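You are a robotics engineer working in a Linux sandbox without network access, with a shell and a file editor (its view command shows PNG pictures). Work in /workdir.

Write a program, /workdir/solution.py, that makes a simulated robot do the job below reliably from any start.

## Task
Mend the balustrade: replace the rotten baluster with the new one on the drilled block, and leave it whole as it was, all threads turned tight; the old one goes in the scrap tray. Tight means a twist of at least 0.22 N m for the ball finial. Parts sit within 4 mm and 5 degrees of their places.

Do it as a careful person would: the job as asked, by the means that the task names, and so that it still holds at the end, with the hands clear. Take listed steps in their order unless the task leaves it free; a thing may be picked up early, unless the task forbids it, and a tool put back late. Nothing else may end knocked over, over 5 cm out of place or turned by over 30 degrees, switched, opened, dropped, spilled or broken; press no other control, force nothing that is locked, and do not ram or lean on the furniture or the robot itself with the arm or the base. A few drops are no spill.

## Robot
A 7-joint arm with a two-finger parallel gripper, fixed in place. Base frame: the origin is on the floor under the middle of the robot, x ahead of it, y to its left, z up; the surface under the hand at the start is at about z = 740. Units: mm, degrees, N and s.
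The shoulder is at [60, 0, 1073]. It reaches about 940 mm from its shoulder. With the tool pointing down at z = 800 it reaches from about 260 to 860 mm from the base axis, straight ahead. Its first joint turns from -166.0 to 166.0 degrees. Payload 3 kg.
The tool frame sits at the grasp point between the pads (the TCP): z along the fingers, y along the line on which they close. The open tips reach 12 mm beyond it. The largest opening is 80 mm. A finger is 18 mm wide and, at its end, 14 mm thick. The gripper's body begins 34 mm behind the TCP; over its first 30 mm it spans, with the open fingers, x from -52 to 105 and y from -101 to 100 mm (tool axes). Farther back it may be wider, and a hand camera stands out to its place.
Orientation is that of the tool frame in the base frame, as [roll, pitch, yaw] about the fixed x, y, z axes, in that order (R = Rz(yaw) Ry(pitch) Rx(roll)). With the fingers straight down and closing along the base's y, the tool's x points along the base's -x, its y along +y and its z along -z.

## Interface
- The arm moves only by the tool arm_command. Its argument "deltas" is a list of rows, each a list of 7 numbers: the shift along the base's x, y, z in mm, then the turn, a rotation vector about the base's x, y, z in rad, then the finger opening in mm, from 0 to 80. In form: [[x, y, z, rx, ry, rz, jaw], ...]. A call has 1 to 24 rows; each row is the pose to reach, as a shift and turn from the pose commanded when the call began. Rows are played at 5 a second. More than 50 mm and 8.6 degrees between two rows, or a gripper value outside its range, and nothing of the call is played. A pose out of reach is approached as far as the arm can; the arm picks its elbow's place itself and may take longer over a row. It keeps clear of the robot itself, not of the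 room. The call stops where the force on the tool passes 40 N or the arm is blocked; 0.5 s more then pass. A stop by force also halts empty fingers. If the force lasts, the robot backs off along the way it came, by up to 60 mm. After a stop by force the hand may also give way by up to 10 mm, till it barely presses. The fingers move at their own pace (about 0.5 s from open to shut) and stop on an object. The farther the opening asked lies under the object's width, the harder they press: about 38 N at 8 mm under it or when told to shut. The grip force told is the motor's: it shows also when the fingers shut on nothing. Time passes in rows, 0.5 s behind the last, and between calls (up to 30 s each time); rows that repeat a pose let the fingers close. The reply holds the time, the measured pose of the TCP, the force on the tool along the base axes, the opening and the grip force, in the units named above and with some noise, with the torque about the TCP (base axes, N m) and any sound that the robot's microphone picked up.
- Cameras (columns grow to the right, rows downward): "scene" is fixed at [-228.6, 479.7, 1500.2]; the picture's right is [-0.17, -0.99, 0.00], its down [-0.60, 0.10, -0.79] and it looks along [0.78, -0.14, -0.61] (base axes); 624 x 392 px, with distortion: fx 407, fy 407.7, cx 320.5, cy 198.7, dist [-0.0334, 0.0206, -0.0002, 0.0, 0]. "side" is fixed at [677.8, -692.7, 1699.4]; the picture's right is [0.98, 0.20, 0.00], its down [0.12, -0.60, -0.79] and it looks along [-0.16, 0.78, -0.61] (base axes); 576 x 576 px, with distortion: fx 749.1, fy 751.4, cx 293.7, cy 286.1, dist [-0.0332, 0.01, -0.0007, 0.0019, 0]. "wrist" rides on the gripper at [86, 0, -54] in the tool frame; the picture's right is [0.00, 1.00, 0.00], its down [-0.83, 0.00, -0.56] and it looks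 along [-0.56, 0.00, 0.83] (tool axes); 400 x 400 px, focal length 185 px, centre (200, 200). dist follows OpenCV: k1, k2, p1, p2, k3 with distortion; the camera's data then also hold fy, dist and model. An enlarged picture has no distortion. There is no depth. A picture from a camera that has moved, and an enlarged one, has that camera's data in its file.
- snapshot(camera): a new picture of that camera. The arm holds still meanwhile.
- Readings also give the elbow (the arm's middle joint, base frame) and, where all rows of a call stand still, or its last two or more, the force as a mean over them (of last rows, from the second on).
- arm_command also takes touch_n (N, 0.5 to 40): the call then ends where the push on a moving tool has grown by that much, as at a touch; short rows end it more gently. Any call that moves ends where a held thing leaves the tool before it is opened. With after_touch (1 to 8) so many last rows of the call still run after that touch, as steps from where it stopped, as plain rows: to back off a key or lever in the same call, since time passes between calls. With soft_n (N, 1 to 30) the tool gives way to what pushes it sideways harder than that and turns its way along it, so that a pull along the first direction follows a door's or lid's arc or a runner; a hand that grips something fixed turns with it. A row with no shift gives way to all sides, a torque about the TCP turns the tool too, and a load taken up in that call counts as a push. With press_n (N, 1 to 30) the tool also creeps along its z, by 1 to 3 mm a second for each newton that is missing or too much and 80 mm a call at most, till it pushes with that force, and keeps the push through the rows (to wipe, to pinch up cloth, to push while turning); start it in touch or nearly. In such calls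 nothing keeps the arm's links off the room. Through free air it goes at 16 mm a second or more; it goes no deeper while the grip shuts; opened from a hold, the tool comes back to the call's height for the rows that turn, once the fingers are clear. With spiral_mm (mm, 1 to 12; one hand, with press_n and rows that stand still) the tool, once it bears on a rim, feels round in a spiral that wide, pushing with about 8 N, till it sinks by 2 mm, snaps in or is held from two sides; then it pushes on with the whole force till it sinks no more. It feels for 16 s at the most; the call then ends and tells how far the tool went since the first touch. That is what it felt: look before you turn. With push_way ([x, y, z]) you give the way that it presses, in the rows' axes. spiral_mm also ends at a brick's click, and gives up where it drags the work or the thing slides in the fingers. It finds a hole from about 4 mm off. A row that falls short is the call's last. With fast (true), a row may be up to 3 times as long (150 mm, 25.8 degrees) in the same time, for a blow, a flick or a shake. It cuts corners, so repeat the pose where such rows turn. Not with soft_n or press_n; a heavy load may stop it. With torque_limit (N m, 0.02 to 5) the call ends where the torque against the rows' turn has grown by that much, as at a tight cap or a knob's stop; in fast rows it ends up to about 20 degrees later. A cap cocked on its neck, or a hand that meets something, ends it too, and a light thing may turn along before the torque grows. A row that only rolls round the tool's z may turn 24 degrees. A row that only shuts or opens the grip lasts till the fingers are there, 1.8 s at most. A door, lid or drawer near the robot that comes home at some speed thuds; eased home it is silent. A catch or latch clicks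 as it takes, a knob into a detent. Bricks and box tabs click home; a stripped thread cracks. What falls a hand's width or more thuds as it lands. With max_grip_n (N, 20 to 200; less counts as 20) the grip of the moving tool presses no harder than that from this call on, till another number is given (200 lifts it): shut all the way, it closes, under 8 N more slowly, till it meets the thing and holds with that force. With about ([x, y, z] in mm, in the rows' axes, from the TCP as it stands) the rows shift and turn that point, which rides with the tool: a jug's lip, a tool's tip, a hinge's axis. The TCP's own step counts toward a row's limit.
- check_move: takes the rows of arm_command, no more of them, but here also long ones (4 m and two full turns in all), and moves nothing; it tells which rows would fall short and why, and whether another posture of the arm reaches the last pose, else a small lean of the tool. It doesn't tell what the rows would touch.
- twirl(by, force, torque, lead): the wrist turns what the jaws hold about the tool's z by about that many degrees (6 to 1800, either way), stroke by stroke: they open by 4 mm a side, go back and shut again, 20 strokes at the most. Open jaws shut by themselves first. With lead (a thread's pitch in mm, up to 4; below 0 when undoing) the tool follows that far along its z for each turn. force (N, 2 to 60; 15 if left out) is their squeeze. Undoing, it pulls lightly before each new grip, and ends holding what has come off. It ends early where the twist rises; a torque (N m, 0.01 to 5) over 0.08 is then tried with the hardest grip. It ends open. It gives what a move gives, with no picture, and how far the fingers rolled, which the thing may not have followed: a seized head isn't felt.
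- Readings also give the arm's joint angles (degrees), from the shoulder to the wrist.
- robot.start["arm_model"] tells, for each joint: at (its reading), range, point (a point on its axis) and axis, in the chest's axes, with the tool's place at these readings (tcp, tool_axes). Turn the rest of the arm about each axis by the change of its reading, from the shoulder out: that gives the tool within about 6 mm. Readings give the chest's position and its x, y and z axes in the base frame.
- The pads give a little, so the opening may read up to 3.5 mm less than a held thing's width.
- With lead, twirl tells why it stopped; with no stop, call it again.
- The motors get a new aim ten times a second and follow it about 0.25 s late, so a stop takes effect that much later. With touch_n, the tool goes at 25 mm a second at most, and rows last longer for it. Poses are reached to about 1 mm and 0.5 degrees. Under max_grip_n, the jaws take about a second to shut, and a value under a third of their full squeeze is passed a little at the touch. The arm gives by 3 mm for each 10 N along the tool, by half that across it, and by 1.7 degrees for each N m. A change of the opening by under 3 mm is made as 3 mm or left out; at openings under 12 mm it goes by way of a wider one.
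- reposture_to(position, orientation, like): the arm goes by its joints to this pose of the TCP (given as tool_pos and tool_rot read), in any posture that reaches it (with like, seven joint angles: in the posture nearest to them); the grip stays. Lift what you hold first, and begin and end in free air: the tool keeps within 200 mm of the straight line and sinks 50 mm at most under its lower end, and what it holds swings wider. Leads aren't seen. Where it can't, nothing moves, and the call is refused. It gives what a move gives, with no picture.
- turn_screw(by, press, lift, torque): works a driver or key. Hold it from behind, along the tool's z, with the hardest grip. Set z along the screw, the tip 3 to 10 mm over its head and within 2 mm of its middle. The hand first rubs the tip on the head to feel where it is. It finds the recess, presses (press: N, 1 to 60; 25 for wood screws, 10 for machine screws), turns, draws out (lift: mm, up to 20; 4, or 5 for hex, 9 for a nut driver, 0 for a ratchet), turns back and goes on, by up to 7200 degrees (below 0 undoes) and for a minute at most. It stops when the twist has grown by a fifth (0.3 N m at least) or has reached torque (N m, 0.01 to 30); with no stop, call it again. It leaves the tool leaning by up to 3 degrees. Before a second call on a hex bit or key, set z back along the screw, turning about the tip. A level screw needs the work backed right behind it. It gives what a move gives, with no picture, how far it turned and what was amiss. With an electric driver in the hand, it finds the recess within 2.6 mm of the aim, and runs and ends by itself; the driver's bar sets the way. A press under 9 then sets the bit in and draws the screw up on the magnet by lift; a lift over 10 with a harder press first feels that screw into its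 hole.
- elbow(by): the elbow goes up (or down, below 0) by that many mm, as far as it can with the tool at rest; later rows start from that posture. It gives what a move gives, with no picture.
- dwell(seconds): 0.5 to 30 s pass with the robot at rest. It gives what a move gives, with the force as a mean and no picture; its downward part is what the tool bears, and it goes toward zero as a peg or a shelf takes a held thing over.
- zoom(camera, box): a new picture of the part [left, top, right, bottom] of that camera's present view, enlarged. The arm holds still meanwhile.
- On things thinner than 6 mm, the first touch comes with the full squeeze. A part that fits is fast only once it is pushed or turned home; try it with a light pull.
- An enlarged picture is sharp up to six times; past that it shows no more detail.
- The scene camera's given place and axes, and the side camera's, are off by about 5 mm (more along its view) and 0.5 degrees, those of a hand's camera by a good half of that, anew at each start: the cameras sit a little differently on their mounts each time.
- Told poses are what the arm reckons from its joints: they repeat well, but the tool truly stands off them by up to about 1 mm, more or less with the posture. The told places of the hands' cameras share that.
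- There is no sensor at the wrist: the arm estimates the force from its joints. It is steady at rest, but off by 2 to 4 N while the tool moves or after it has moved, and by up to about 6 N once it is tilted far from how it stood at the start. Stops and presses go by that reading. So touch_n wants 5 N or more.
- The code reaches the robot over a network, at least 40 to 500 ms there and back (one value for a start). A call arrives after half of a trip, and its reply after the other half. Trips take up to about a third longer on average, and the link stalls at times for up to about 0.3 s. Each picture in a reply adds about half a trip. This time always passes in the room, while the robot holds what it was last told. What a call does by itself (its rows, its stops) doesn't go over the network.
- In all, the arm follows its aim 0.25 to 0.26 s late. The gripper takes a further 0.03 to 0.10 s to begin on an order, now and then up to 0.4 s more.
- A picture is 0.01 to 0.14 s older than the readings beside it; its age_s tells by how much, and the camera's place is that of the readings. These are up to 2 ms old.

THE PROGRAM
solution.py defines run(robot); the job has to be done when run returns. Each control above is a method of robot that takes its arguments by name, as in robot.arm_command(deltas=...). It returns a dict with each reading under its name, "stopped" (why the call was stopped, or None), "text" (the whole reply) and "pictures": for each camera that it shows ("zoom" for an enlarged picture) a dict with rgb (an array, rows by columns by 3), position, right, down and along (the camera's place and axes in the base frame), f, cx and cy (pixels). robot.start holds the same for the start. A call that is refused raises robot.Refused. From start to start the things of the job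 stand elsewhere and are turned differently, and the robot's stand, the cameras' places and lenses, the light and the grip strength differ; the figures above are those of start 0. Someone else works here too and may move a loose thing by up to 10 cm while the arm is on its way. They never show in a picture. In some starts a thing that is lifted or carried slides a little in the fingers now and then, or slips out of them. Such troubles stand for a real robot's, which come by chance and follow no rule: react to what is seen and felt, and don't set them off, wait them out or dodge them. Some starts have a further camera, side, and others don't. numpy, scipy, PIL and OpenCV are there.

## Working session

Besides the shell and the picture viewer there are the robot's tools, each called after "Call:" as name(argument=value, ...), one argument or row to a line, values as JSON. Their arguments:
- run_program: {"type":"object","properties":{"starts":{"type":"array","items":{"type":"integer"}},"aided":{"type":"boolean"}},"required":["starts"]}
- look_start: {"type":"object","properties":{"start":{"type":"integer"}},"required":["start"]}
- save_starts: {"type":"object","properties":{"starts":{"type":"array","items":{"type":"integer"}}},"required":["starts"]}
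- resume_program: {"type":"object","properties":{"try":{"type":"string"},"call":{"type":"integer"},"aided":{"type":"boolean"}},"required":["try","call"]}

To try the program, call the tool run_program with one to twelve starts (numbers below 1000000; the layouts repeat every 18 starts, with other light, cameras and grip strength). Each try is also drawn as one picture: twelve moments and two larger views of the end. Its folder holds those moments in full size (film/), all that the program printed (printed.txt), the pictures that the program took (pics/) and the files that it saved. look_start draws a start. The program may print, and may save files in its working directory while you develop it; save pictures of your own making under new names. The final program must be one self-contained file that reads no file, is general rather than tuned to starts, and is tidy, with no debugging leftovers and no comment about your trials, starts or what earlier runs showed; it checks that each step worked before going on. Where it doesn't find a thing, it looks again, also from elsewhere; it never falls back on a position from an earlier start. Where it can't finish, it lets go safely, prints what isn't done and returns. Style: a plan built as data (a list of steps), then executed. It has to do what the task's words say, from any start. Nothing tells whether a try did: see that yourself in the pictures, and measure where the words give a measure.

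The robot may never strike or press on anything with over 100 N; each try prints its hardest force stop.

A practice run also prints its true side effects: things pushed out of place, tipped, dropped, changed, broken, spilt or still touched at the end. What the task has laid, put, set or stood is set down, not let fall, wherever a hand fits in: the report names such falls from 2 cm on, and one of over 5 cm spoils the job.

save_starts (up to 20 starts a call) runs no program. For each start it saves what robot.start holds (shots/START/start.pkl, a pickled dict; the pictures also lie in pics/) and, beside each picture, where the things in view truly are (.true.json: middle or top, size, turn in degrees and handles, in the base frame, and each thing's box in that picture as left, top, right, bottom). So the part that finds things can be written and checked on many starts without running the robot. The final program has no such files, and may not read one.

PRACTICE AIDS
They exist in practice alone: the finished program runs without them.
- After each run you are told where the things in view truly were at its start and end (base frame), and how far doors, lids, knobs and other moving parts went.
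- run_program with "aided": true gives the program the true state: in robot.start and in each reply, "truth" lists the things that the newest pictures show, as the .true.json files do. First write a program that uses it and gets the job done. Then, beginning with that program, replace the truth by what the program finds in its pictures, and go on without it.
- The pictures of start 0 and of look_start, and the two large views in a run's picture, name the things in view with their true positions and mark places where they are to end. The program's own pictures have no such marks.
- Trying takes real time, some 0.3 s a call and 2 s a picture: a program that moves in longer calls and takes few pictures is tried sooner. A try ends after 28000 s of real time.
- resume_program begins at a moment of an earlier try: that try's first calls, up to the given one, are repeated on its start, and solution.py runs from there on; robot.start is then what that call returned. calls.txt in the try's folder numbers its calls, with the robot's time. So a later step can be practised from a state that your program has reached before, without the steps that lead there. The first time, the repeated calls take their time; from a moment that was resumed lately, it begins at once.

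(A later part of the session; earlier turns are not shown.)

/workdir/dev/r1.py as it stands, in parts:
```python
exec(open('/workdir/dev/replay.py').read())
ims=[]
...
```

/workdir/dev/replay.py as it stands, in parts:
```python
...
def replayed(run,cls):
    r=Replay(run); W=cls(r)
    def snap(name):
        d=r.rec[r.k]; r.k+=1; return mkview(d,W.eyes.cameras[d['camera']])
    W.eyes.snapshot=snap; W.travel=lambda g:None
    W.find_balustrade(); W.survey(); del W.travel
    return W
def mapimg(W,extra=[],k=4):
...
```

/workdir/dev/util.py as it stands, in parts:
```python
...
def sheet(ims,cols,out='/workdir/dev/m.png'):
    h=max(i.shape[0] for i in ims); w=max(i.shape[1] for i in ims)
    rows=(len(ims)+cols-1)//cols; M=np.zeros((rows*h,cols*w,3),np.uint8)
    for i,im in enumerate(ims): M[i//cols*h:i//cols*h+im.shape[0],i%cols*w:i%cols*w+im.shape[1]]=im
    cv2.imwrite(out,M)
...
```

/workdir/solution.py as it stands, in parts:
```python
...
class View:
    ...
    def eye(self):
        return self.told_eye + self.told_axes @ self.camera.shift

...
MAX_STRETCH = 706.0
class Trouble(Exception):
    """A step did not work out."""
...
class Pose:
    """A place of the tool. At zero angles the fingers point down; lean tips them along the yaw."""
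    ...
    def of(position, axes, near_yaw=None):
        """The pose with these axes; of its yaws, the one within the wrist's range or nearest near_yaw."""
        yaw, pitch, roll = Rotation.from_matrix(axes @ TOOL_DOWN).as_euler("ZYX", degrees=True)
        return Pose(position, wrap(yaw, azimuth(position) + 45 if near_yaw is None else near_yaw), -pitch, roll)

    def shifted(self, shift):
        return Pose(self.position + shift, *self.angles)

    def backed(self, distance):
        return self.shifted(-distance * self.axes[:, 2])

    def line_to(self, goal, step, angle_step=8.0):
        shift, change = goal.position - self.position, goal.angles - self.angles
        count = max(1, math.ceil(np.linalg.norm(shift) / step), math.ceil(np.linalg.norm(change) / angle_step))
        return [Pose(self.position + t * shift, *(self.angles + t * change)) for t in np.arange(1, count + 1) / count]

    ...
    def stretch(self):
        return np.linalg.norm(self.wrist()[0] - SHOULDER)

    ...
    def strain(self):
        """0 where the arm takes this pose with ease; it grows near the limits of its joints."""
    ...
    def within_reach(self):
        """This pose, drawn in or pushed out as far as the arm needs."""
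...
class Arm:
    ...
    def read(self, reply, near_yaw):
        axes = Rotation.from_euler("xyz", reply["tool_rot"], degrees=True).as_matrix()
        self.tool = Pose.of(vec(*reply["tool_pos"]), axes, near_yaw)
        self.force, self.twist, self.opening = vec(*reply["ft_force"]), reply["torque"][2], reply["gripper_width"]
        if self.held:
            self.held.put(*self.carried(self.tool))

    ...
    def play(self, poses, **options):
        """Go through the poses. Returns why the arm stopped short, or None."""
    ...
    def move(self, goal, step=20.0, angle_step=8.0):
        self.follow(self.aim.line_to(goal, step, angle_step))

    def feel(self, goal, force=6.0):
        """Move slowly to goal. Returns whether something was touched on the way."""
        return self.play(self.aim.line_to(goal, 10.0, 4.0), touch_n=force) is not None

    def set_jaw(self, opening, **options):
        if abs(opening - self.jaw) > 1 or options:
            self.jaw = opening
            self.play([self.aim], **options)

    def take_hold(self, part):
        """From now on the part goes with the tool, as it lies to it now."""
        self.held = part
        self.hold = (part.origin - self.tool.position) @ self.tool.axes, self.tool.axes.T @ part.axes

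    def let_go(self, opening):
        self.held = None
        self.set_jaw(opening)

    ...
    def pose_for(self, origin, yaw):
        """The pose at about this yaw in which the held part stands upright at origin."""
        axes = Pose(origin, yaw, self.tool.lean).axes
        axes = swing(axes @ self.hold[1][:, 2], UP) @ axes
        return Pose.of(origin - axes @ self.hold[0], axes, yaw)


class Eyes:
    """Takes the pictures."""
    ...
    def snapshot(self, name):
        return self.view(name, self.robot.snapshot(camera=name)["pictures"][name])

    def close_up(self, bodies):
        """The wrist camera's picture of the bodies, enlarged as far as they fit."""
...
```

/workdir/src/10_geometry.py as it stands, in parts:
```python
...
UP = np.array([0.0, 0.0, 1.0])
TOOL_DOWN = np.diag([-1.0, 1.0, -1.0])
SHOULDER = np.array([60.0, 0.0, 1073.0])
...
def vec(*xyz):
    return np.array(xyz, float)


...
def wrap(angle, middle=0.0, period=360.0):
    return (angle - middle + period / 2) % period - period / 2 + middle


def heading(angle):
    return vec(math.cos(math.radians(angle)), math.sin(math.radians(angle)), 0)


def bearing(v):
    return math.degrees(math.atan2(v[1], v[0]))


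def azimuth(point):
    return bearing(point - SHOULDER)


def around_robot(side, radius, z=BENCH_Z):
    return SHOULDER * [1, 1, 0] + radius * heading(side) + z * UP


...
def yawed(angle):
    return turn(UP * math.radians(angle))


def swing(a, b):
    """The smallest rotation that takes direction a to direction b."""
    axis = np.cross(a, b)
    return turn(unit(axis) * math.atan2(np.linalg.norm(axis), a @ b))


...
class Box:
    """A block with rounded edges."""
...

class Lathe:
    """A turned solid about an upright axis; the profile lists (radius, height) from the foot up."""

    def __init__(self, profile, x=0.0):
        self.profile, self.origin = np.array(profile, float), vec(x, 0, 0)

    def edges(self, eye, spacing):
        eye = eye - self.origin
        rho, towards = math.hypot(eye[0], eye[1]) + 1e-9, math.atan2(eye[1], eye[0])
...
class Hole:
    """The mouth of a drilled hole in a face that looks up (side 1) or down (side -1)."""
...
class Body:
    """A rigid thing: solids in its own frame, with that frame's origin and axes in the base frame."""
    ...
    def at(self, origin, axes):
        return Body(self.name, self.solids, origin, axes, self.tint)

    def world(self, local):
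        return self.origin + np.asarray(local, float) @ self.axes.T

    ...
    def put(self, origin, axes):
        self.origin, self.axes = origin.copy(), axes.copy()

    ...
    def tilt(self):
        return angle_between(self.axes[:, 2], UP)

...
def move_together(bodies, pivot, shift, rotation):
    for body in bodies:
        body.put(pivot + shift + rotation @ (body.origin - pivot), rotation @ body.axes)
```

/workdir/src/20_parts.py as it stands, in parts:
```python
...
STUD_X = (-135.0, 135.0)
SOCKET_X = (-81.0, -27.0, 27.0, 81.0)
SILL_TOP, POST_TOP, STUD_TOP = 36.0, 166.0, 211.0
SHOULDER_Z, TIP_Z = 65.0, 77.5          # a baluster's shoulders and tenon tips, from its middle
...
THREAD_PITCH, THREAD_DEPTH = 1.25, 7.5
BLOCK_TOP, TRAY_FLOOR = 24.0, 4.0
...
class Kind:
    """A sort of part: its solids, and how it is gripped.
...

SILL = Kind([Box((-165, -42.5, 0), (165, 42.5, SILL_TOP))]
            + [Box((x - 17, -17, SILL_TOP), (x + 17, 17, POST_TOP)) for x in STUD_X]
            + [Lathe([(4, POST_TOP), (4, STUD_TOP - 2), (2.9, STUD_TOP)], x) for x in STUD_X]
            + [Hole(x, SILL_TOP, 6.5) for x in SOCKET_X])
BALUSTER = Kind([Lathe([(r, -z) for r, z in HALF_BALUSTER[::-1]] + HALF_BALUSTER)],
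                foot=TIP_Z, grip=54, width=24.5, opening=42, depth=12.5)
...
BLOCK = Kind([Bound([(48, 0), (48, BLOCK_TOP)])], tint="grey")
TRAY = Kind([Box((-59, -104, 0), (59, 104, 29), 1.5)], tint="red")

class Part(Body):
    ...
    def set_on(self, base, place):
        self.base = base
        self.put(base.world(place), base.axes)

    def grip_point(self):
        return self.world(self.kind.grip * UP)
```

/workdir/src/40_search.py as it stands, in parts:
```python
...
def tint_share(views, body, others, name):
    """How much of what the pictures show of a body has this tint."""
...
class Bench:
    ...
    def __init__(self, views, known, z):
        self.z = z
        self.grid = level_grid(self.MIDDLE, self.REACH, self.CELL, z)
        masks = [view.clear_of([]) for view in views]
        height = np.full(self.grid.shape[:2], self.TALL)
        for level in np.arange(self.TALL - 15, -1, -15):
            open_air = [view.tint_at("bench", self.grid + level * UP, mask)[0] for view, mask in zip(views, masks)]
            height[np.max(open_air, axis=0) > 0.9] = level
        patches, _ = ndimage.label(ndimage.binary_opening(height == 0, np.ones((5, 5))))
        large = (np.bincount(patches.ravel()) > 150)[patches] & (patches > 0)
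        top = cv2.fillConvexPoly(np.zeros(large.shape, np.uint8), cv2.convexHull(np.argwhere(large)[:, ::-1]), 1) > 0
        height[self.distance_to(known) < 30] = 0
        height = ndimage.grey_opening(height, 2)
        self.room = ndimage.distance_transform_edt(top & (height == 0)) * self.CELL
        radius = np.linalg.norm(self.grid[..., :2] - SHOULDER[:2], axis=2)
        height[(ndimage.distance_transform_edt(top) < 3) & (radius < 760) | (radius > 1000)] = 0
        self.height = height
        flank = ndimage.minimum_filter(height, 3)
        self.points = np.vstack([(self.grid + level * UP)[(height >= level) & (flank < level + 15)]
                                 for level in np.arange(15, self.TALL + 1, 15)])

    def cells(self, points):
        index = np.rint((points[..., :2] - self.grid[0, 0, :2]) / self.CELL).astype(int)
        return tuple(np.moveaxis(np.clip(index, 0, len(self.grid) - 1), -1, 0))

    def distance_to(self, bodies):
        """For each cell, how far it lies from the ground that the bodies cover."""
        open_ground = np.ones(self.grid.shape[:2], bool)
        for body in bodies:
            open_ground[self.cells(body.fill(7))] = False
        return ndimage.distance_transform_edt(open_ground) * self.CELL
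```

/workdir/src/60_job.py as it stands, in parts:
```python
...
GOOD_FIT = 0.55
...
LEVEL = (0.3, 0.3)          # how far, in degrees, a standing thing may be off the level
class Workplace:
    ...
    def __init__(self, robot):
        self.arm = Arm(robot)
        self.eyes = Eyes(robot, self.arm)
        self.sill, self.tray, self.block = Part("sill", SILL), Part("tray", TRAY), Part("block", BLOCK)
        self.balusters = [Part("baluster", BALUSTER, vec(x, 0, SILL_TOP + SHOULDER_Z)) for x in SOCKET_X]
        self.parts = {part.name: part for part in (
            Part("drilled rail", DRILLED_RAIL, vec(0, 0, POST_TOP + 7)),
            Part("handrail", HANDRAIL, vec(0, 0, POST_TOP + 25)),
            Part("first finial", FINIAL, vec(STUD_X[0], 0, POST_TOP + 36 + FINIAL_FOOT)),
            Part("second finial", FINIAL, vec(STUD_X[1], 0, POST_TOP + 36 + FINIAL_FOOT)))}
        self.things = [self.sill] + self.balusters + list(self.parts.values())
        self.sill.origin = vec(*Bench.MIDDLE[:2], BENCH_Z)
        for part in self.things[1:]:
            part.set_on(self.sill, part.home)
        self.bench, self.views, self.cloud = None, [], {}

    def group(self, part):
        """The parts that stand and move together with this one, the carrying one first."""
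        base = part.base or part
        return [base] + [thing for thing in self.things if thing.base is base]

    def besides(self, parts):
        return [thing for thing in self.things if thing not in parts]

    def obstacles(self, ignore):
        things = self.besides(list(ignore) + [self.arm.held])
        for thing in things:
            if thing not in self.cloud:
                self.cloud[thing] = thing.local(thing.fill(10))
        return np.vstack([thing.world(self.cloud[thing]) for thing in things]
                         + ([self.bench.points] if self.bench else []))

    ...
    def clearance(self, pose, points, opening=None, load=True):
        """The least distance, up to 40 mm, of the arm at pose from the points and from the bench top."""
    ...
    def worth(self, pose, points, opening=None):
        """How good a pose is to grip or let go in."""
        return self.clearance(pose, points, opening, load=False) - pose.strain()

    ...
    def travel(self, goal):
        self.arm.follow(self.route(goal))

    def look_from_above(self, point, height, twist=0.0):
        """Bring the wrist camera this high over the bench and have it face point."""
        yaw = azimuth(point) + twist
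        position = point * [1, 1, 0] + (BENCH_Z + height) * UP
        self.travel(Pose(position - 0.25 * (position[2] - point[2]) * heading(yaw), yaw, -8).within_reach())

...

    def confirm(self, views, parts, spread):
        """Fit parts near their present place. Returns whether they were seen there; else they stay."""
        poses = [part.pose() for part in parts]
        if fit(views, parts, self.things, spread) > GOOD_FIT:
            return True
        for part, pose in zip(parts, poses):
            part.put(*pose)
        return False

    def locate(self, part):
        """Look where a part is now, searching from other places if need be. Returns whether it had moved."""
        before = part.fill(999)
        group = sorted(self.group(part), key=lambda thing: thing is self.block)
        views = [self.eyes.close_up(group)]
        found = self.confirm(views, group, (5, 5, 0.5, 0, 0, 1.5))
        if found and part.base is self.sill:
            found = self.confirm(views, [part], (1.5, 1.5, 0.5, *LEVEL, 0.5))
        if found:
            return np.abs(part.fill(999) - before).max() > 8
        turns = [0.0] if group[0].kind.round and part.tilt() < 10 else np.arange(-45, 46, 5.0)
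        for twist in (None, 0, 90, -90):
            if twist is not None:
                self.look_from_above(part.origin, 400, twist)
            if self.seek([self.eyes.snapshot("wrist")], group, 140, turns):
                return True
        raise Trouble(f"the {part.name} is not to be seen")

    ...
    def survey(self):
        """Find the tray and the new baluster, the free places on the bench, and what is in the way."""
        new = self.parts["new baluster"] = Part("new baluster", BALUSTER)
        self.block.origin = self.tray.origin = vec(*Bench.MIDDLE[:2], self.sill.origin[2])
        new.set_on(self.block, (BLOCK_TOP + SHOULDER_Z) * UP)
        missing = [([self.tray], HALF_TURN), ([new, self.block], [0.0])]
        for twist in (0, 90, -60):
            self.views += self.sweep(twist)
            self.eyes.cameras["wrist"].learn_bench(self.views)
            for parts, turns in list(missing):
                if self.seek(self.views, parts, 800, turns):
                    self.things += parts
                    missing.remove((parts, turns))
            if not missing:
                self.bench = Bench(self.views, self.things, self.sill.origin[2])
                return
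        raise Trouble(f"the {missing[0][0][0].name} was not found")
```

View /workdir/dev/m.png

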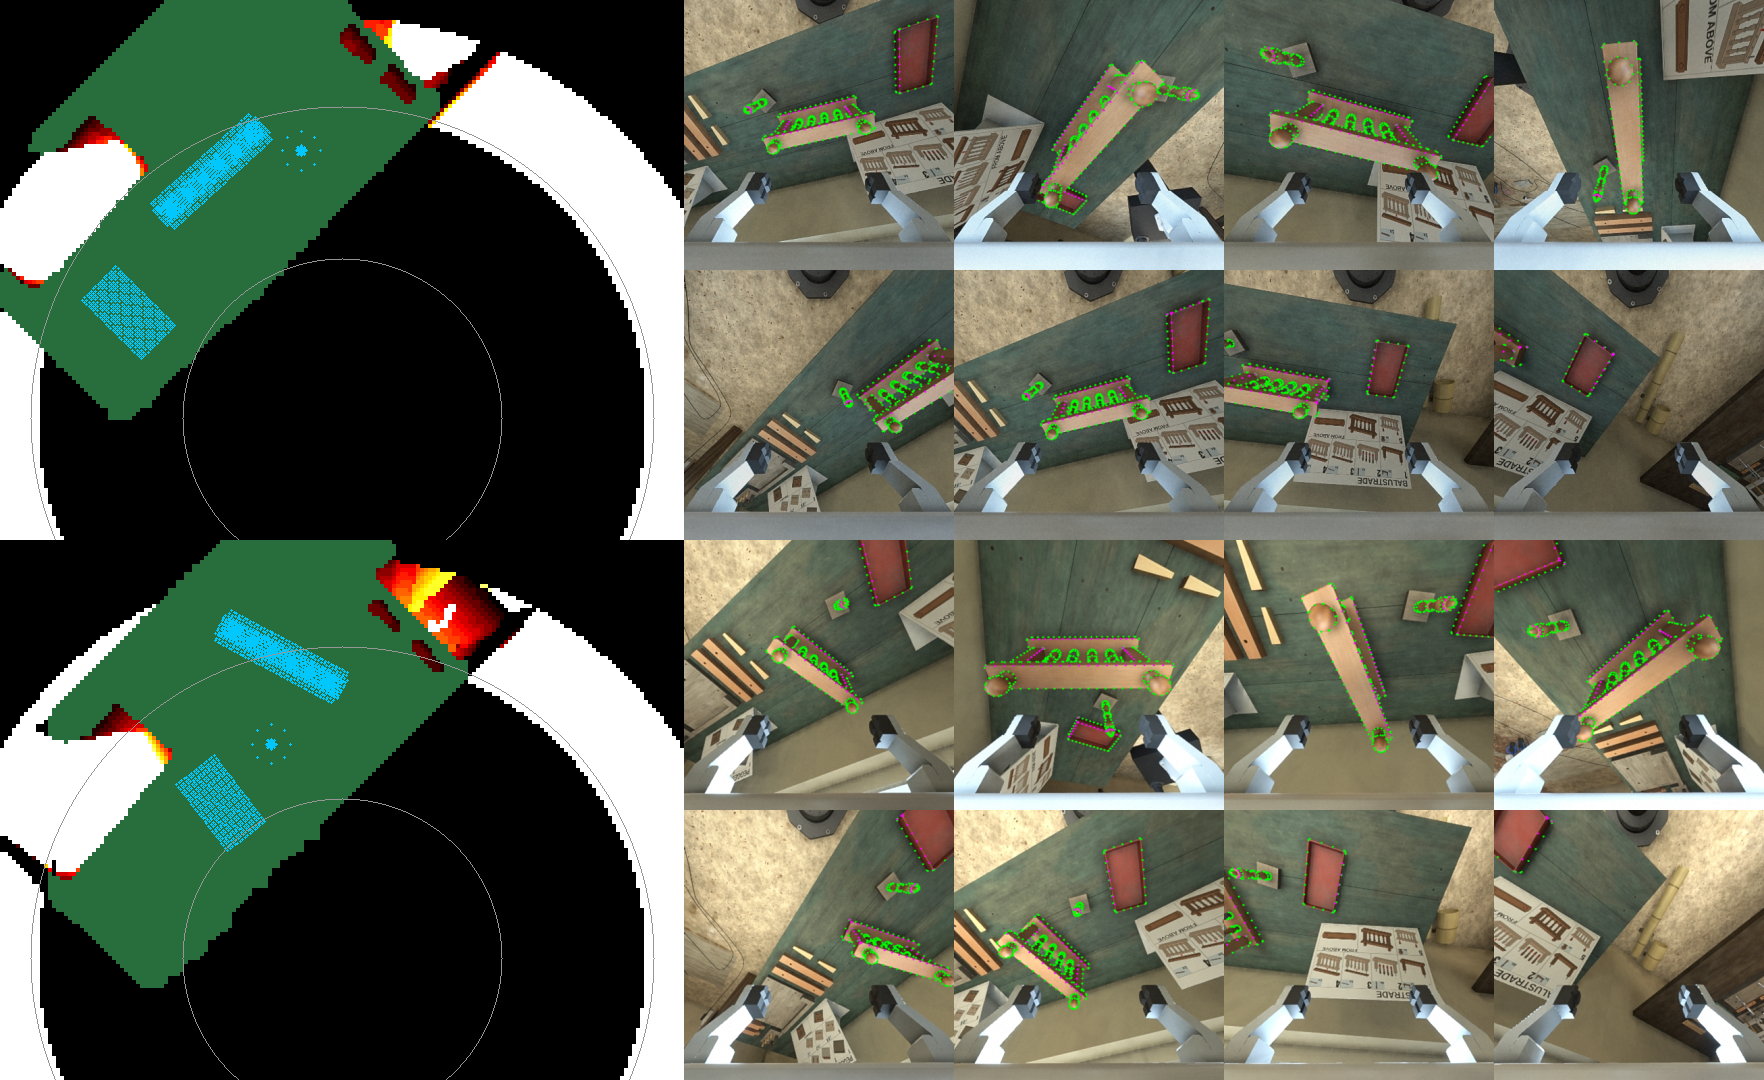

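```bash
cd /workdir; python3 - <<'E'
s=open('src/10_geometry.py').read()
s=s.replace('''class Lathe:''','''class Pan(Box):
    """A shallow open box; it hides nothing that lies in it."""

    def blocks(self, points, eye):
        return np.zeros(len(points), bool)


class Lathe:''')
open('src/10_geometry.py','w').write(s)
s=open('src/20_parts.py').read()
s=s.replace("TRAY = Kind([Box(","TRAY = Kind([Pan(")
s=s.replace('''SILL = Kind([Box((-165, -42.5, 0), (165, 42.5, SILL_TOP))]
            + [Box((x - 17, -17, SILL_TOP), (x + 17, 17, POST_TOP)) for x in STUD_X]
            + [Lathe([(4, POST_TOP), (4, STUD_TOP - 2), (2.9, STUD_TOP)], x) for x in STUD_X]
            + [Hole(x, SILL_TOP, 6.5) for x in SOCKET_X])
''','''STUDS = {x: Lathe([(4, POST_TOP), (4, STUD_TOP - 2), (2.9, STUD_TOP)], x) for x in STUD_X}
SOCKETS = {x: Hole(x, SILL_TOP, 6.5) for x in SOCKET_X}
SILL = Kind([Box((-165, -42.5, 0), (165, 42.5, SILL_TOP)), *STUDS.values(), *SOCKETS.values()]
            + [Box((x - 17, -17, SILL_TOP), (x + 17, 17, POST_TOP)) for x in STUD_X])
''')
s=s.replace('''        return self.world(self.kind.grip * UP)
''','''        return self.world(self.kind.grip * UP)

    def guides(self):
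        """The studs or the socket that the part goes onto."""
        if not self.kind.round:
            return list(STUDS.values())
        return [{**STUDS, **SOCKETS}[self.home[0]]]
''')
open('src/20_parts.py','w').write(s)
s=open('src/40_search.py').read()
s=s.replace('''        height[(ndimage.distance_transform_edt(top) < 3) & (radius < 760) | (radius > 1000)] = 0
''','''        beyond = top[self.cells(SHOULDER + 0.85 * (self.grid - SHOULDER))] & (radius > 760)
        height[(ndimage.distance_transform_edt(top) < 3) & ~beyond | (radius > 1000)] = 0
''')
open('src/40_search.py','w').write(s)
s=open('src/60_job.py').read()
s=s.replace('''    def confirm(self, views, parts, spread):''','''    def confirm(self, views, parts, spread, axes=np.eye(3)):''').replace("fit(views, parts, self.things, spread) >","fit(views, parts, self.things, spread, axes) >")
s=s.replace("if found and part.base is self.sill:","if found and part.base is self.sill:")
open('src/60_job.py','w').write(s)
E
cat > src/70_skills.py <<'E'


# ---------------------------------------------------------------- handling the parts

LEANS = (0, 10, 17, 22, 27)


class Handling(Workplace):
    """Taking parts up, setting them down and putting them in their seats."""

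    def lean_for(self, *points):
        """The least lean of the tool at which the arm reaches these points."""
        return min(LEANS, key=lambda lean: lean + sum(Pose(p, azimuth(p), lean).strain() for p in points))

    def grips(self, part, lean):
        point = part.grip_point()
        if part.kind.round:
            return [Pose(point, azimuth(point) + twist, lean) for twist in range(-100, 191, 10)]
        return [Pose.of(point, part.axes @ yawed(flip) @ TOOL_DOWN) for flip in (0, 180)]

    def reach_for(self, part, grips, bonus=lambda pose: 0.0):
        """Bring the open fingers round a part, in the best of the poses that grips() gives for it."""
        arm = self.arm

        def nearest(yaw):
            return min(grips(), key=lambda pose: abs(pose.yaw - yaw))

        for _ in range(5):
            points = self.obstacles([part])
            grip = max(grips(), key=lambda pose: self.worth(pose, points, part.kind.opening) + bonus(pose))
            arm.jaw = part.kind.opening
            lookout = grip.backed(65) if part.kind.round else grip.shifted(150 * UP + 50 * grip.axes[:, 0])
            self.travel(lookout.within_reach())
            if self.locate(part):
                continue
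            grip = nearest(grip.yaw)
            self.travel(grip.backed(42))
            if not arm.feel(grip, 8) and self.confirm([self.eyes.close_up([part])], [part], (2, 2, 0.5, *LEVEL, 1)):
                arm.move(nearest(grip.yaw))
                return
            arm.move(grip.backed(42))
        raise Trouble(f"the fingers did not get round the {part.name}")

    def shut_on(self, part, **options):
        self.arm.set_jaw(part.kind.width - 9.5, **options)
        if abs(self.arm.opening - part.kind.width) > 3.5:
            raise Trouble(f"the fingers did not get hold of the {part.name}")

    def lift(self, part):
        """Draw the gripped part up and out of its seat."""
        tool = self.arm.tool
        across = tool.axes[:, 1]
        part.origin = part.origin - (part.grip_point() - tool.position) @ across * across
        self.arm.take_hold(part)
        rise = 14 + (part.kind.depth if part.base else 0)
        part.last_base, part.base = part.base, None
        if self.arm.feel(self.arm.aim.shifted(rise * UP), 14):
            raise Trouble(f"the {part.name} does not come away")

    def take(self, part, lean=0, bonus=lambda pose: 0.0):
        self.reach_for(part, lambda: self.grips(part, lean), bonus)
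        self.shut_on(part, max_grip_n=200)
        self.lift(part)

    def check_hold(self, view=None):
        """Look how the held part lies in the fingers now."""
        part, axes = self.arm.held, self.arm.tool.axes
        views = [view or self.eyes.close_up([part])]
        for spread in ((3, 1, 3, 0.5, 3, 0.5), (12, 1, 12, 1, 12, 1), (25, 1, 20, 2, 25, 2)):
            if self.confirm(views, [part], spread, axes):
                return self.arm.take_hold(part)
        raise Trouble(f"the {part.name} does not lie in the fingers as it should")

    def release(self, part):
        self.arm.let_go(part.kind.opening)
        self.arm.move(self.arm.aim.backed(45), step=12)

    def best_spot(self, part, lean, reserved):
        """The best free place on the bench for a part, as a stand-in for it and the tool's pose."""
        bench, hull = self.bench, part.kind.hull
        room = np.minimum(bench.room, bench.distance_to(self.besides([part]) + reserved))
        places = bench.grid[::2, ::2][room[::2, ::2] > 30]
        places = places[np.abs(np.linalg.norm((places - SHOULDER)[:, :2], axis=1) - 560) < 190]
        sides = np.degrees(np.arctan2(*(places - SHOULDER)[:, 1::-1].T))
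        spine = np.linspace(-1, 1, 23)[:, None, None] * (hull.high[0] - hull.high[1] / 2) * (not part.kind.round)
        options = []
        for twist in range(-40, 41, 20) if lean else range(-90, 181, 10):
            ways = np.array([heading(side + twist) for side in sides]).reshape(-1, 3)
            margins = room[bench.cells(places + spine * ways)].min(0) - hull.high[1]
            merits = np.minimum(margins, 50) - 0.02 * np.linalg.norm(places - self.sill.origin, axis=1)
            options += [(merit, place, side + twist) for merit, margin, place, side in zip(merits, margins, places, sides)
                        if margin > 12]
        luck = np.random.default_rng(0).uniform(0, 12, len(options))
        options = [options[k] for k in np.argsort([-option[0] for option in options] - luck)[:300]]
        if not options:
            raise Trouble(f"there is no room on the bench for the {part.name}")
        points, best = self.obstacles([part]), (-math.inf,)
        for merit, place, yaw in options:
            pose = Pose(place + (part.kind.foot + part.kind.grip) * UP, yaw, lean)
            if merit + 40 - pose.strain() > best[0]:
                best = max(best, (merit + self.worth(pose, points, part.kind.opening), place, pose), key=lambda b: b[0])
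        return part.at(best[1] + part.kind.foot * UP, yawed(best[2].yaw)), best[2]

    def parking(self, part):
        """A place for the held part that leaves room for the rails still to come off."""
        reserved = []
        for rail in self.things:
            if rail.base is self.sill and not rail.kind.round:
                reserved.append(self.best_spot(rail, 0, reserved)[0])
        return self.best_spot(part, round(self.arm.aim.lean) if part.kind.round else 0, reserved)

    def set_down(self, part):
        """Stand the held part on a free place on the bench."""
        arm = self.arm
        for _ in range(3):
            spot, pose = self.parking(part)
            self.travel(arm.pose_for(spot.origin + 55 * UP, pose.yaw))
            self.check_hold()
            arm.move(arm.pose_for(spot.origin + 50 * UP, pose.yaw))
            for force in (6, 10):
                arm.feel(arm.pose_for(spot.origin - 2.5 * UP, pose.yaw), force)
                if part.origin[2] < spot.origin[2] + 2.5:
                    part.put(part.origin * [1, 1, 0] + spot.origin[2] * UP, yawed(part.yaw()))
                    return self.release(part)
            self.bench.room[self.bench.distance_to([spot]) < 20] = 0
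            arm.move(arm.aim.shifted(50 * UP))
        raise Trouble(f"the {part.name} could not be set down")

    def sight_guides(self, part, lookout):
        """From lookout(), find exactly where the studs or the socket for the held part are."""
        for _ in range(4):
            self.travel(lookout().within_reach())
            if self.locate(self.sill):
                continue
            guides = Body("guides", part.guides(), *self.sill.pose())
            spread = (1.5, 1.5, 0.2, 0, 0, 0 if part.kind.round else 0.5)
            if fit([self.eyes.close_up([guides])], [guides], self.things, spread) > GOOD_FIT - 0.15:
                move_together(self.group(self.sill), self.sill.origin, guides.origin - self.sill.origin,
                              guides.axes @ self.sill.axes.T)
            return
        raise Trouble("the balustrade does not stay in its place")

    def hover(self, origin, yaw):
        """Bring the held part exactly to origin."""
        self.travel(self.arm.pose_for(origin, yaw))
        self.check_hold()
        pose = self.arm.pose_for(origin, yaw)
        self.arm.move(pose, angle_step=4)
        error = (pose.position - self.arm.tool.position) * [1, 1, 0]
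        if np.linalg.norm(error) > 0.4:
            self.arm.move(pose.shifted(error))

    def seat_yaw(self, part):
        """The tool's yaw for putting the held baluster or rail in its place."""
        arm, home = self.arm, self.sill.world(part.home)
        if part.kind.round:
            points = self.obstacles([])
            return max(azimuth(home) + np.arange(-100, 191, 10),
                       key=lambda yaw: self.worth(arm.pose_for(home, yaw), points, part.kind.opening))
        yaw = arm.tool.yaw + self.sill.yaw() - part.yaw()
        yaws = [wrap(yaw + flip, azimuth(home) + 45) for flip in (0, 180)]
        return yaws[0] if arm.pose_for(home, yaws[0]).strain() <= arm.pose_for(home, yaws[1]).strain() + 20 else yaws[1]

    def seat(self, part):
        """Lower the held baluster or rail into its place on the sill, and let go of it."""
        arm, depth = self.arm, part.kind.depth

        def lookout():
            pose = arm.pose_for(self.sill.world(part.home) + (depth + 25) * UP, self.seat_yaw(part))
            if part.kind.round:
                return pose
            crosswise = pose.yaw + (90 if pose.yaw < azimuth(pose.position) + 45 else -90)
            return Pose(pose.position + 70 * UP + 40 * heading(crosswise), crosswise)

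        for offset in (0, 0, 3, -3):
            self.sight_guides(part, lookout)
            home = self.sill.world(part.home + [offset, 0, 0])
            self.hover(home + (depth + 7) * UP, self.seat_yaw(part))
            start = arm.aim
            for height in (depth - 7, 0):
                below = start.shifted((height - depth - 7 - 2 * (height == 0)) * UP)
                for force in (7, 12):
                    if not arm.feel(below, force) or part.origin[2] < home[2] + height + 1:
                        break
                self.check_hold()
                ends = part.world([(-135, 0, 0), (135, 0, 0)] if not part.kind.round else [(0, 0, 0)])
                if ends[:, 2].max() > home[2] + height + 2.5:
                    break
            else:
                part.set_on(self.sill, part.home)
                return self.release(part)
            if arm.feel(start, 16):
                raise Trouble(f"the {part.name} is stuck")
        raise Trouble(f"the {part.name} did not go into its place")

    def laying_arc(self, part, way, slope):
        """Poses that set the held baluster's foot down at one end of the tray and lower its head to the other."""
        along = way * self.tray.axes[:, 1]
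        foot = self.tray.world((0, 0, TRAY_FLOOR + 2)) + 76 * along
        tip = (part.world(-TIP_Z * UP) - self.arm.tool.position) @ self.arm.tool.axes
        length, lean = math.hypot(tip[0], tip[2]), slope - math.degrees(math.atan2(-tip[0], tip[2]))
        yaw = wrap(bearing(along * np.sign(slope)), azimuth(self.tray.origin) + 45)
        rises = np.linspace(math.radians(90 - abs(slope)), math.asin(13 / length), 12)
        return [Pose(foot + length * (math.sin(rise) * UP - math.cos(rise) * along), yaw, lean * share)
                for rise, share in zip(rises, np.linspace(1, 0, 12))]

    def lay_in_tray(self, part):
        """Lay the held baluster down in the tray; in a light grip it swivels as its foot touches."""
        arm = self.arm
        self.look_from_above(self.tray.origin, 440)
        self.locate(self.tray)
        self.check_hold()
        for _ in range(4):
            points = self.obstacles([self.tray])
            choice = max([(way, slope) for way in (1, -1) for slope in (-40, 40, -30, 30)],
                         key=lambda c: min(self.worth(pose, points) for pose in self.laying_arc(part, *c)[::-3]))
            self.travel(self.laying_arc(part, *choice)[0].shifted(45 * UP))
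            if not self.locate(self.tray):
                break
        self.check_hold()
        arc = self.laying_arc(part, *choice)
        arm.feel(arc[0].shifted(6 * UP), 10)
        arm.set_jaw(arm.jaw, max_grip_n=20)
        arm.play(arc, touch_n=14)
        if arm.tool.position[2] > arc[-1].position[2] + 12:
            raise Trouble(f"the {part.name} did not go down into the tray")
        along = choice[0] * self.tray.axes[:, 1]
        part.put(self.tray.world((0, 0, TRAY_FLOOR + 13)), swing(UP, -along))
        self.release(part)


# ---------------------------------------------------------------- the threads

FREE_AFTER = 360 * THREAD_DEPTH / THREAD_PITCH      # degrees of turn from tight to free
TIGHT = 0.45                                        # N m as the arm reads it, with a margin for its errors


class Threading(Handling):
    """Turning the finials off and on, stroke by stroke, about the upright through the ball."""

    def stroke_range(self, finial):
        """The tool's lean, and the least and greatest yaw of a stroke, at the finial's stud."""
        ball = self.sill.world(finial.home)
        points, side, choices = self.obstacles(self.group(self.sill)), azimuth(ball), []
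        for lean in LEANS:
            yaws = side + (np.arange(-80, 81, 5) if lean else np.arange(-100, 191, 5))
            poses = [Pose(ball + 10 * UP, yaw, lean) for yaw in yaws]
            runs, _ = ndimage.label([pose.stretch() <= MAX_STRETCH and self.clearance(pose, points, load=False) > 0
                                     for pose in poses])
            if runs.any():
                run = yaws[runs == 1 + np.argmax(np.bincount(runs)[1:])]
                choices.append((min(np.ptp(run), 120 if lean else 300) - lean, lean, run[0], run[-1]))
        if not choices or max(choices)[3] - max(choices)[2] < 30:
            raise Trouble(f"the {finial.name} is out of reach")
        return max(choices)[1:]

    def stroke(self, ball, yaw, step=22.0, **options):
        """Turn the tool to this yaw about the upright through ball."""
        goal = Pose(ball, yaw, self.arm.aim.lean)
        return self.arm.play(self.arm.aim.line_to(goal, 5.0, min(step, 8.4 if abs(goal.lean) > 0.5 else 22)), **options)

    def comes_away(self):
        """Pull lightly on the gripped finial: does it follow?"""
        arm = self.arm
        start, height = arm.aim, arm.tool.position[2]
        arm.move(start.shifted(2.2 * UP))
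        if arm.tool.position[2] > height + 1.0:
            return True
        arm.move(start)
        return False

    def unscrew(self, finial):
        """Turn a finial off its stud and lift it."""
        arm = self.arm
        lean, low, high = self.stroke_range(finial)
        self.reach_for(finial, lambda: [Pose(finial.origin, low, lean)])
        self.shut_on(finial, max_grip_n=200)
        ball, turned = finial.origin, 0.0
        rise = max(0.0, self.sill.world(finial.home)[2] + THREAD_DEPTH - ball[2])
        while turned < 2 * FREE_AFTER:
            turned += high - low
            finial.origin = ball + min(rise, THREAD_PITCH * turned / 360) * UP
            if self.stroke(finial.origin, high):
                raise Trouble(f"the {finial.name} does not turn")
            if THREAD_PITCH * turned / 360 > rise - 1.5 and self.comes_away():
                return self.lift(finial)
            arm.set_jaw(finial.kind.opening)
            self.stroke(finial.origin, low)
            self.shut_on(finial)
        raise Trouble(f"the {finial.name} does not come off")

    def start_thread(self, finial, low, high):
        """Set the held finial on its stud and give it a first stroke. Returns how far it was turned."""
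        arm = self.arm
        for _ in range(4):
            self.sight_guides(finial, lambda: arm.pose_for(self.sill.world(finial.home) + 35 * UP, high))
            top = self.sill.world(finial.home) + THREAD_DEPTH * UP
            self.hover(top + 8 * UP, high)
            arm.feel(arm.aim.shifted(-9.5 * UP), 8)
            if finial.origin[2] < top[2] + 3:
                ball = top - 1.5 * UP
                count = math.ceil((high - low) / 8)
                arm.play([arm.pose_for(ball - THREAD_PITCH * (high - yaw) / 360 * UP, yaw)
                          for yaw in np.linspace(high, low, count + 1)])
                arm.move(arm.aim.shifted(1.5 * UP))
                if not self.comes_away():
                    finial.base = self.sill
                    finial.put(top - THREAD_PITCH * (high - low) / 360 * UP, self.sill.axes)
                    arm.let_go(finial.kind.opening)
                    return high - low
            arm.move(arm.aim.shifted(20 * UP))
        raise Trouble(f"the {finial.name} does not take the thread")

    def tighten(self, finial, lean, low, high):
        """Turn a finial that sits on its thread home: fast at first, then slowly till the twist is there."""
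        arm = self.arm
        self.reach_for(finial, lambda: [Pose(finial.origin, high, lean)])
        seat = finial.origin * [1, 1, 0] + self.sill.world(finial.home)[2] * UP
        left = 360 * (finial.origin[2] - seat[2]) / THREAD_PITCH
        while left > -1500:
            slack = arm.twist
            self.shut_on(finial, max_grip_n=200)
            while arm.aim.yaw > low + 4:
                fast, start = left > 450, arm.aim.yaw
                yaw = max(low, start - (left - 440 if fast else 115))
                ball = seat + THREAD_PITCH * max(left - (start - yaw), 0) / 360 * UP
                self.stroke(ball, yaw, 22 if fast else 5, torque_limit=0.25)
                while 0.2 < arm.twist - slack < TIGHT and arm.aim.yaw > low - 6:
                    self.stroke(arm.aim.position, arm.aim.yaw - 3)
                left -= max(start - arm.aim.yaw, 5)
                if arm.twist - slack >= TIGHT:
                    finial.set_on(self.sill, finial.home)
                    return self.release(finial)
            finial.origin = ball
            arm.set_jaw(finial.kind.opening)
            self.stroke(ball, high)
        raise Trouble(f"the {finial.name} does not get tight")
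E
cat > src/90_plan.py <<'E'


# ---------------------------------------------------------------- the job

class Job(Threading):
    """The steps of the plan. Each can be taken up again from whatever state a trouble has left."""

    def take_off_finial(self, name):
        finial = self.parts[name]
        if finial.base is self.sill:
            self.unscrew(finial)
            self.set_down(finial)

    def take_off_rail(self, name):
        rail = self.parts[name]
        if rail.base is self.sill:
            self.take(rail)
            self.set_down(rail)

    def find_rotten(self):
        """The rotten baluster is the one that has lost the colour of wood."""
        views, facing = [], wrap(self.sill.yaw() + 90 - azimuth(self.sill.origin), 0, 180)
        for twist in (facing, facing / 2 + 20, facing / 2 - 20):
            self.look_from_above(self.sill.origin + 60 * UP + 60 * heading(azimuth(self.sill.origin) + twist), 320, twist)
            self.locate(self.sill)
            views.append(self.eyes.close_up(self.balusters))
            shares = [tint_share(views, baluster, self.things, "wood") for baluster in self.balusters]
            if sorted(shares)[1] > min(shares) + 0.3:
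                rotten = self.parts["rotten baluster"] = self.balusters[int(np.argmin(shares))]
                rotten.name, rotten.tint = "rotten baluster", "grey"
                self.parts["new baluster"].home = rotten.home
                return
        raise Trouble("no baluster looks rotten")

    def scrap(self, name):
        part = self.parts[name]
        self.take(part, self.lean_for(part.grip_point() + 30 * UP))
        self.lay_in_tray(part)
        self.look_from_above(self.tray.origin, 300)
        if not self.confirm([self.eyes.close_up([self.tray])], [part], (20, 20, 2, 0, 0, 15)):
            raise Trouble(f"the {name} is not to be seen in the tray")
        part.base = self.tray

    def put_in(self, name):
        part = self.parts[name]
        home = self.sill.world(part.home)
        if part.kind.round:
            self.take(part, self.lean_for(part.grip_point(), home + 90 * UP))
        else:
            def fits_at_home(pose):
                return -Pose.of(home, yawed(self.sill.yaw() - part.yaw()) @ pose.axes).strain()
            self.take(part, bonus=fits_at_home)
        self.seat(part)

    def screw_on(self, name):
        finial = self.parts[name]
        lean, low, high = self.stroke_range(finial)
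        if finial.base is not self.sill:
            self.take(finial, lean)
            self.start_thread(finial, low, high)
        self.tighten(finial, lean, low, high)

    def inspect(self):
        """Look whether each part sits in its place."""
        views, frame = [], self.group(self.sill)
        for twist in (-50, 50):
            self.look_from_above(self.sill.origin + 130 * UP, 350, twist)
            self.locate(self.sill)
            views.append(self.eyes.snapshot("wrist"))
        for part in frame[1:]:
            fit(views, [part], self.things, (2, 2, 3, *LEVEL, 0.5))
            if np.linalg.norm(part.origin - self.sill.world(part.home)) > 3.5:
                raise Trouble(f"the {part.name} does not sit in its place")

    def recover(self):
        """After a trouble: set down what is in the hand, and stand clear."""
        if self.arm.held:
            self.set_down(self.arm.held)
        self.arm.set_jaw(min(80, self.arm.opening + 18))
        self.arm.move(self.arm.aim.backed(45))

    def stand_clear(self):
        self.look_from_above(around_robot(azimuth(self.arm.aim.position), 550), 450)


PLAN = [
    ("find the balustrade", Job.find_balustrade),
    ("look the bench over", Job.survey),
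    ("unscrew the first finial", Job.take_off_finial, "first finial"),
    ("unscrew the second finial", Job.take_off_finial, "second finial"),
    ("lift the handrail off", Job.take_off_rail, "handrail"),
    ("lift the drilled rail off", Job.take_off_rail, "drilled rail"),
    ("find the rotten baluster", Job.find_rotten),
    ("lay the rotten baluster in the tray", Job.scrap, "rotten baluster"),
    ("put the new baluster in", Job.put_in, "new baluster"),
    ("put the drilled rail back", Job.put_in, "drilled rail"),
    ("put the handrail back", Job.put_in, "handrail"),
    ("screw the second finial tight", Job.screw_on, "second finial"),
    ("screw the first finial tight", Job.screw_on, "first finial"),
    ("check the balustrade", Job.inspect),
    ("stand clear", Job.stand_clear),
]
ATTEMPTS = 1


def run(robot):
    job = Job(robot)
    for number, (title, step, *arguments) in enumerate(PLAN):
        for _ in range(ATTEMPTS):
            try:
                step(job, *arguments)
                break
            except (Trouble, robot.Refused) as trouble:
                print(f"{title}: {trouble}")
        else:
            print("Not done: " + "; ".join(entry[0] for entry in PLAN[number:]))
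            return
    print("The balustrade is mended.")
E
cat > dev/debug.py <<'E'


# ======== development logging (not part of the solution)
import pickle, inspect, traceback, os
np.set_printoptions(precision=1, suppress=True, linewidth=200)
_S = dict(clock=0, n=0, calls=0, rec=[], truth=None, log=None, job=None, k=0)
def _log(*a):
    print('%5.1f #%d' % (_S['clock'], _S['calls']), *a, file=_S['log'], flush=True)
class _Robot:
    def __init__(s, r): s.r, s.start, s.Refused = r, r.start, r.Refused
    def __getattr__(s, name):
        def call(**kw):
            r = getattr(s.r, name)(**kw); _S['calls'] += 1
            _S['clock'] = r.get('clock', _S['clock']); _S['truth'] = r.get('truth', _S['truth'])
            if name == 'arm_command':
                who = [f.function for f in inspect.stack()[3:7]]
                ex = [l for l in r['text'].split('\n') if l.startswith(('sound', 'heard')) or 'leant' in l]
                _log('  ', '<'.join(who[:3]), len(kw['deltas']), {k: v for k, v in kw.items() if k != 'deltas'} or '', vec(*r['tool_pos']), 'F', vec(*r['ft_force']), 'Tz', r['torque'][2], 'w', r['gripper_width'], (r['stopped'] or '')[:90], r.get('sound', ''), *ex)
            return r
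        return call
_view = Eyes.view
def _v(self, name, pic):
    v = _view(self, name, pic); t = self.arm.tool; v.n = _S['n']; _S['n'] += 1
    _S['rec'].append(dict(pic=pic, p=t.position, R=t.axes, w=self.arm.opening, camera=name, truth=_S['truth'])); return v
Eyes.view = _v
_fit = fit
_fits = []
def fit(views, bodies, others, spread, *a, **k):
    before = bodies[0].pose(); who = [f.function for f in inspect.stack()[1:4]]
    cam = views[0].camera
    entry = dict(views=[v.n for v in views], bodies=[(b.name, *b.pose()) for b in bodies], others=[(b.name, *b.pose()) for b in others if b not in bodies], spread=spread, axes=a, cam=(cam.shift, cam.rotation, cam.bench_colour), who=who, guides=[float(s.origin[0]) if hasattr(s,'origin') else float(s.centre[0]) for s in bodies[0].solids] if bodies[0].name == 'guides' else None)
    r = _fit(views, bodies, others, spread, *a, **k); b = bodies[0]
    entry.update(after=[b.pose() for b in bodies], share=r); _fits.append(entry)
    tr = ''
    if _S['truth']:
        ts = [t for t in _S['truth'] if t.get('centre') and (b.name.split()[-1] in t['name'])]
        if ts:
            t = min(ts, key=lambda t: np.linalg.norm(vec(*t['centre']) - b.origin)); tr = 'true %s %s %s' % (t['centre'], t['yaw'], t.get('tilt'))
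    _log('fit%d' % (len(_fits) - 1), '<'.join(who[:2]), 'v%d' % views[-1].n, b.name, len(bodies), '%.2f' % r, b.origin, 'yaw %.1f tilt %.1f' % (b.yaw(), b.tilt()), 'd', b.origin - before[0], tr)
    return r
def _wrap(title, step):
    def f(job, *a):
        _S['job'] = job; _log('==', title); return step(job, *a)
    return f
PLAN = [(t, _wrap(t, s), *a) for t, s, *a in PLAN]
_run = run
_print = print
def print(*a, **k):
    if 'file' not in k: _print('%5.1f #%d !!' % (_S['clock'], _S['calls']), *a, file=_S['log'], flush=True)
    _print(*a, **k)
def run(robot):
    _S['log'] = open('log.txt', 'w')
    try: _run(_Robot(robot))
    except Exception: print(traceback.format_exc()[-900:])
    finally: pickle.dump(_S['rec'], open('rec.pkl', 'wb')); pickle.dump(_fits, open('fits.pkl', 'wb')); _S['log'].close()
E
cat > dev/mk.sh <<'E'
cd /workdir; if [ "$1" = final ]; then cat src/[1-9]*.py > solution.py; else cat src/[1-9]*.py dev/debug.py > solution.py; fi; python3 -c "import solution"; rm -rf __pycache__
E
cat > dev/r2.py <<'E'
exec(open('/workdir/dev/replay.py').read())
import time
ims=[]
for run in sys.argv[1:]:
    J=replayed(run,Job); ex=[]; print(run)
    for n in ('first finial','second finial','handrail','drilled rail'):
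        p=J.parts[n]; t0=time.time(); lean=0
        if p.kind.round: r=J.stroke_range(p); lean=r[0]; print(' stroke',r[0],r[2]-r[1],end='')
        else: print(' grips',[round(J.worth(g,J.obstacles([p]),p.kind.opening)) for g in J.grips(p,0)],end='')
        J.arm.aim=Pose(p.origin,0,lean); p.base=None
        spot,pose=J.parking(p); p.put(*spot.pose()); ex.append(p)
        print(' ',n,spot.origin,'twist %.0f worth %.0f'%(pose.yaw-azimuth(pose.position),J.worth(pose,J.obstacles([p]),p.kind.opening)),'%.1fs'%(time.time()-t0))
    for b in J.balusters[1:3]+[J.parts['new baluster']]:
        l=J.lean_for(b.grip_point()+30*UP); print('  bal',l,max(round(J.worth(g,J.obstacles([b]),42)) for g in J.grips(b,l)),end='')
    b=J.balusters[1]; J.arm.tool=Pose(b.grip_point(),0); J.arm.take_hold(b); J.arm.jaw=15; pts=J.obstacles([J.tray])
    print('  tray',[round(min(J.worth(q,pts) for q in J.laying_arc(b,w,s)[::-3])) for w in (1,-1) for s in (-40,40,-30,30)])
    ims.append(mapimg(J,ex,3))
sheet(ims,4)
E
python3 dev/r2.py runs/013_start0 runs/013_start13
```

```text
runs/013_start0
 stroke 0 290.0  first finial [400.   390.   768.82] twist 70 worth 40 2.0s
 stroke 0 290.0  second finial [760.   -70.   768.82] twist -20 worth 40 2.2s
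 grips [18, 18]  handrail [220.   630.   751.02] twist -20 worth 20 0.3s
 grips [24, 24]  drilled rail [540.   190.   747.02] twist -80 worth 40 0.1s
  bal 0 10  bal 0 10  bal 0 40  tray [-15, -15, 36, 35, 11, 12, 29, 29]
runs/013_start13
 stroke 0 290.0  first finial [720.   350.   769.48] twist 160 worth 24 2.7s
 stroke 27 70.0  second finial [ 760.   -150.    769.48] twist 40 worth 22 1.8s
 grips [18, -111]  handrail [240.   450.   751.68] twist -70 worth 40 0.2s
 grips [24, -105]  drilled rail [560.   -10.   747.68] twist 140 worth 39 0.2s
  bal 0 11  bal 0 11  bal 0 40  tray [-26, -27, -3, -4, -77, -78, 17, 17]
```

View /workdir/dev/m.png

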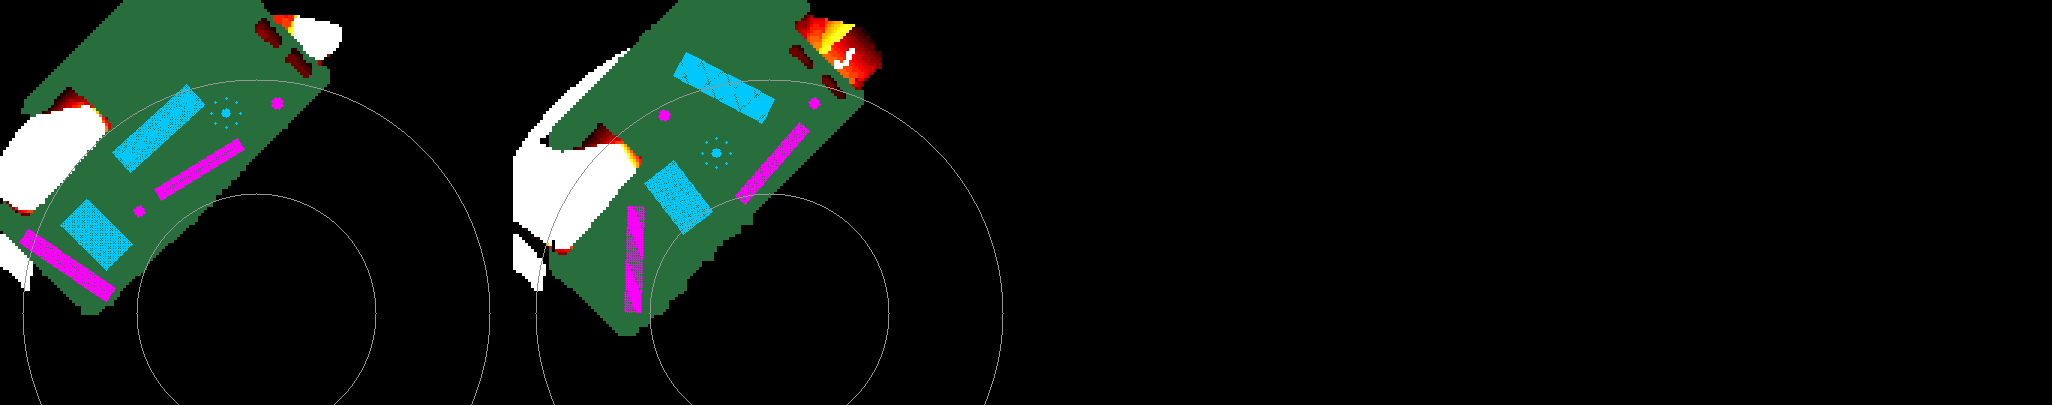

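```bash
cd /workdir; python3 - <<'E'
s=open('src/70_skills.py').read()
s=s.replace('''    def grips(self, part, lean):''','''    def facing(self, yaw):
        """A small merit for a yaw at which the camera sees the balusters side by side."""
        return 6 * abs(heading(yaw) @ self.sill.axes[:, 1])

    def grips(self, part, lean):''')
s=s.replace('''            return max(azimuth(home) + np.arange(-100, 191, 10),
                       key=lambda yaw: self.worth(arm.pose_for(home, yaw), points, part.kind.opening))''','''            return max(azimuth(home) + np.arange(-100, 191, 10), key=lambda yaw: self.facing(yaw)
                       + self.worth(arm.pose_for(home, yaw), points, part.kind.opening))''')
open('src/70_skills.py','w').write(s)
s=open('src/90_plan.py').read()
s=s.replace("self.lean_for(part.grip_point() + 30 * UP))","self.lean_for(part.grip_point() + 30 * UP), lambda pose: self.facing(pose.yaw))")
open('src/90_plan.py','w').write(s)
E
sh dev/mk.sh
```

```text
(no output)
```

Call:
run_program(
  starts=[0],
  aided=true,
)

```text
start 0: the program ran to its end; ended at 415 s after 182 calls; force stops 1, the hardest at 40 N; side effects: grille rotten is still touched; picture: runs/014_start0/film.png
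truly, at the start (base frame, mm): balustrade sill middle [675.0, 327.0, 846.0], turned -48.0 degrees; baluster middle [621.0, 387.0, 841.0], turned -48.0 degrees; baluster middle [727.0, 102.0, 829.0], turned -20.0 degrees; baluster middle [694.0, 307.0, 841.0], turned -48.0 degrees; baluster middle [730.0, 267.0, 841.0], turned -48.0 degrees; drilled rail middle [675.0, 327.0, 913.0], turned -48.0 degrees; handrail middle [675.0, 327.0, 931.0], turned -48.0 degrees; ball finial middle [585.0, 427.0, 965.0], turned -48.0 degrees; ball finial middle [766.0, 227.0, 965.0], turned -48.0 degrees; rotten baluster middle [657.0, 347.0, 841.0], turned -48.0 degrees; scrap tray top [324.0, 536.0, 744.0], turned -45.0 degrees
truly, at the end (base frame, mm): balustrade sill middle [675.0, 327.0, 846.0], turned -47.0 degrees; baluster middle [620.0, 386.0, 841.0], turned -47.0 degrees; baluster middle [727.0, 102.0, 829.0], turned -20.0 degrees; baluster middle [693.0, 307.0, 841.0], turned -47.0 degrees; baluster middle [730.0, 267.0, 841.0], turned -47.0 degrees; drilled rail middle [541.0, 192.0, 747.0], turned -58.0 degrees; handrail middle [219.0, 630.0, 751.0], turned 56.0 degrees; ball finial middle [762.0, -72.0, 763.0], turned 118.0 degrees; ball finial middle [398.0, 393.0, 763.0], turned -23.0 degrees; rotten baluster middle [325.0, 546.0, 757.0], turned -45.0 degrees; scrap tray top [324.0, 536.0, 744.0], turned -45.0 degrees; scrap tray middle [324.0, 536.0, 755.0], turned -45.0 degrees; leaflet middle [598.0, 694.0, 873.0], turned -43.0 degrees
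lay the rotten baluster in the tray: the rotten baluster slipped out
Not done: lay the rotten baluster in the tray; put the new baluster in; put the drilled rail back; put the handrail back; screw the second finial tight; screw the first finial tight; check the balustrade; stand clear
```

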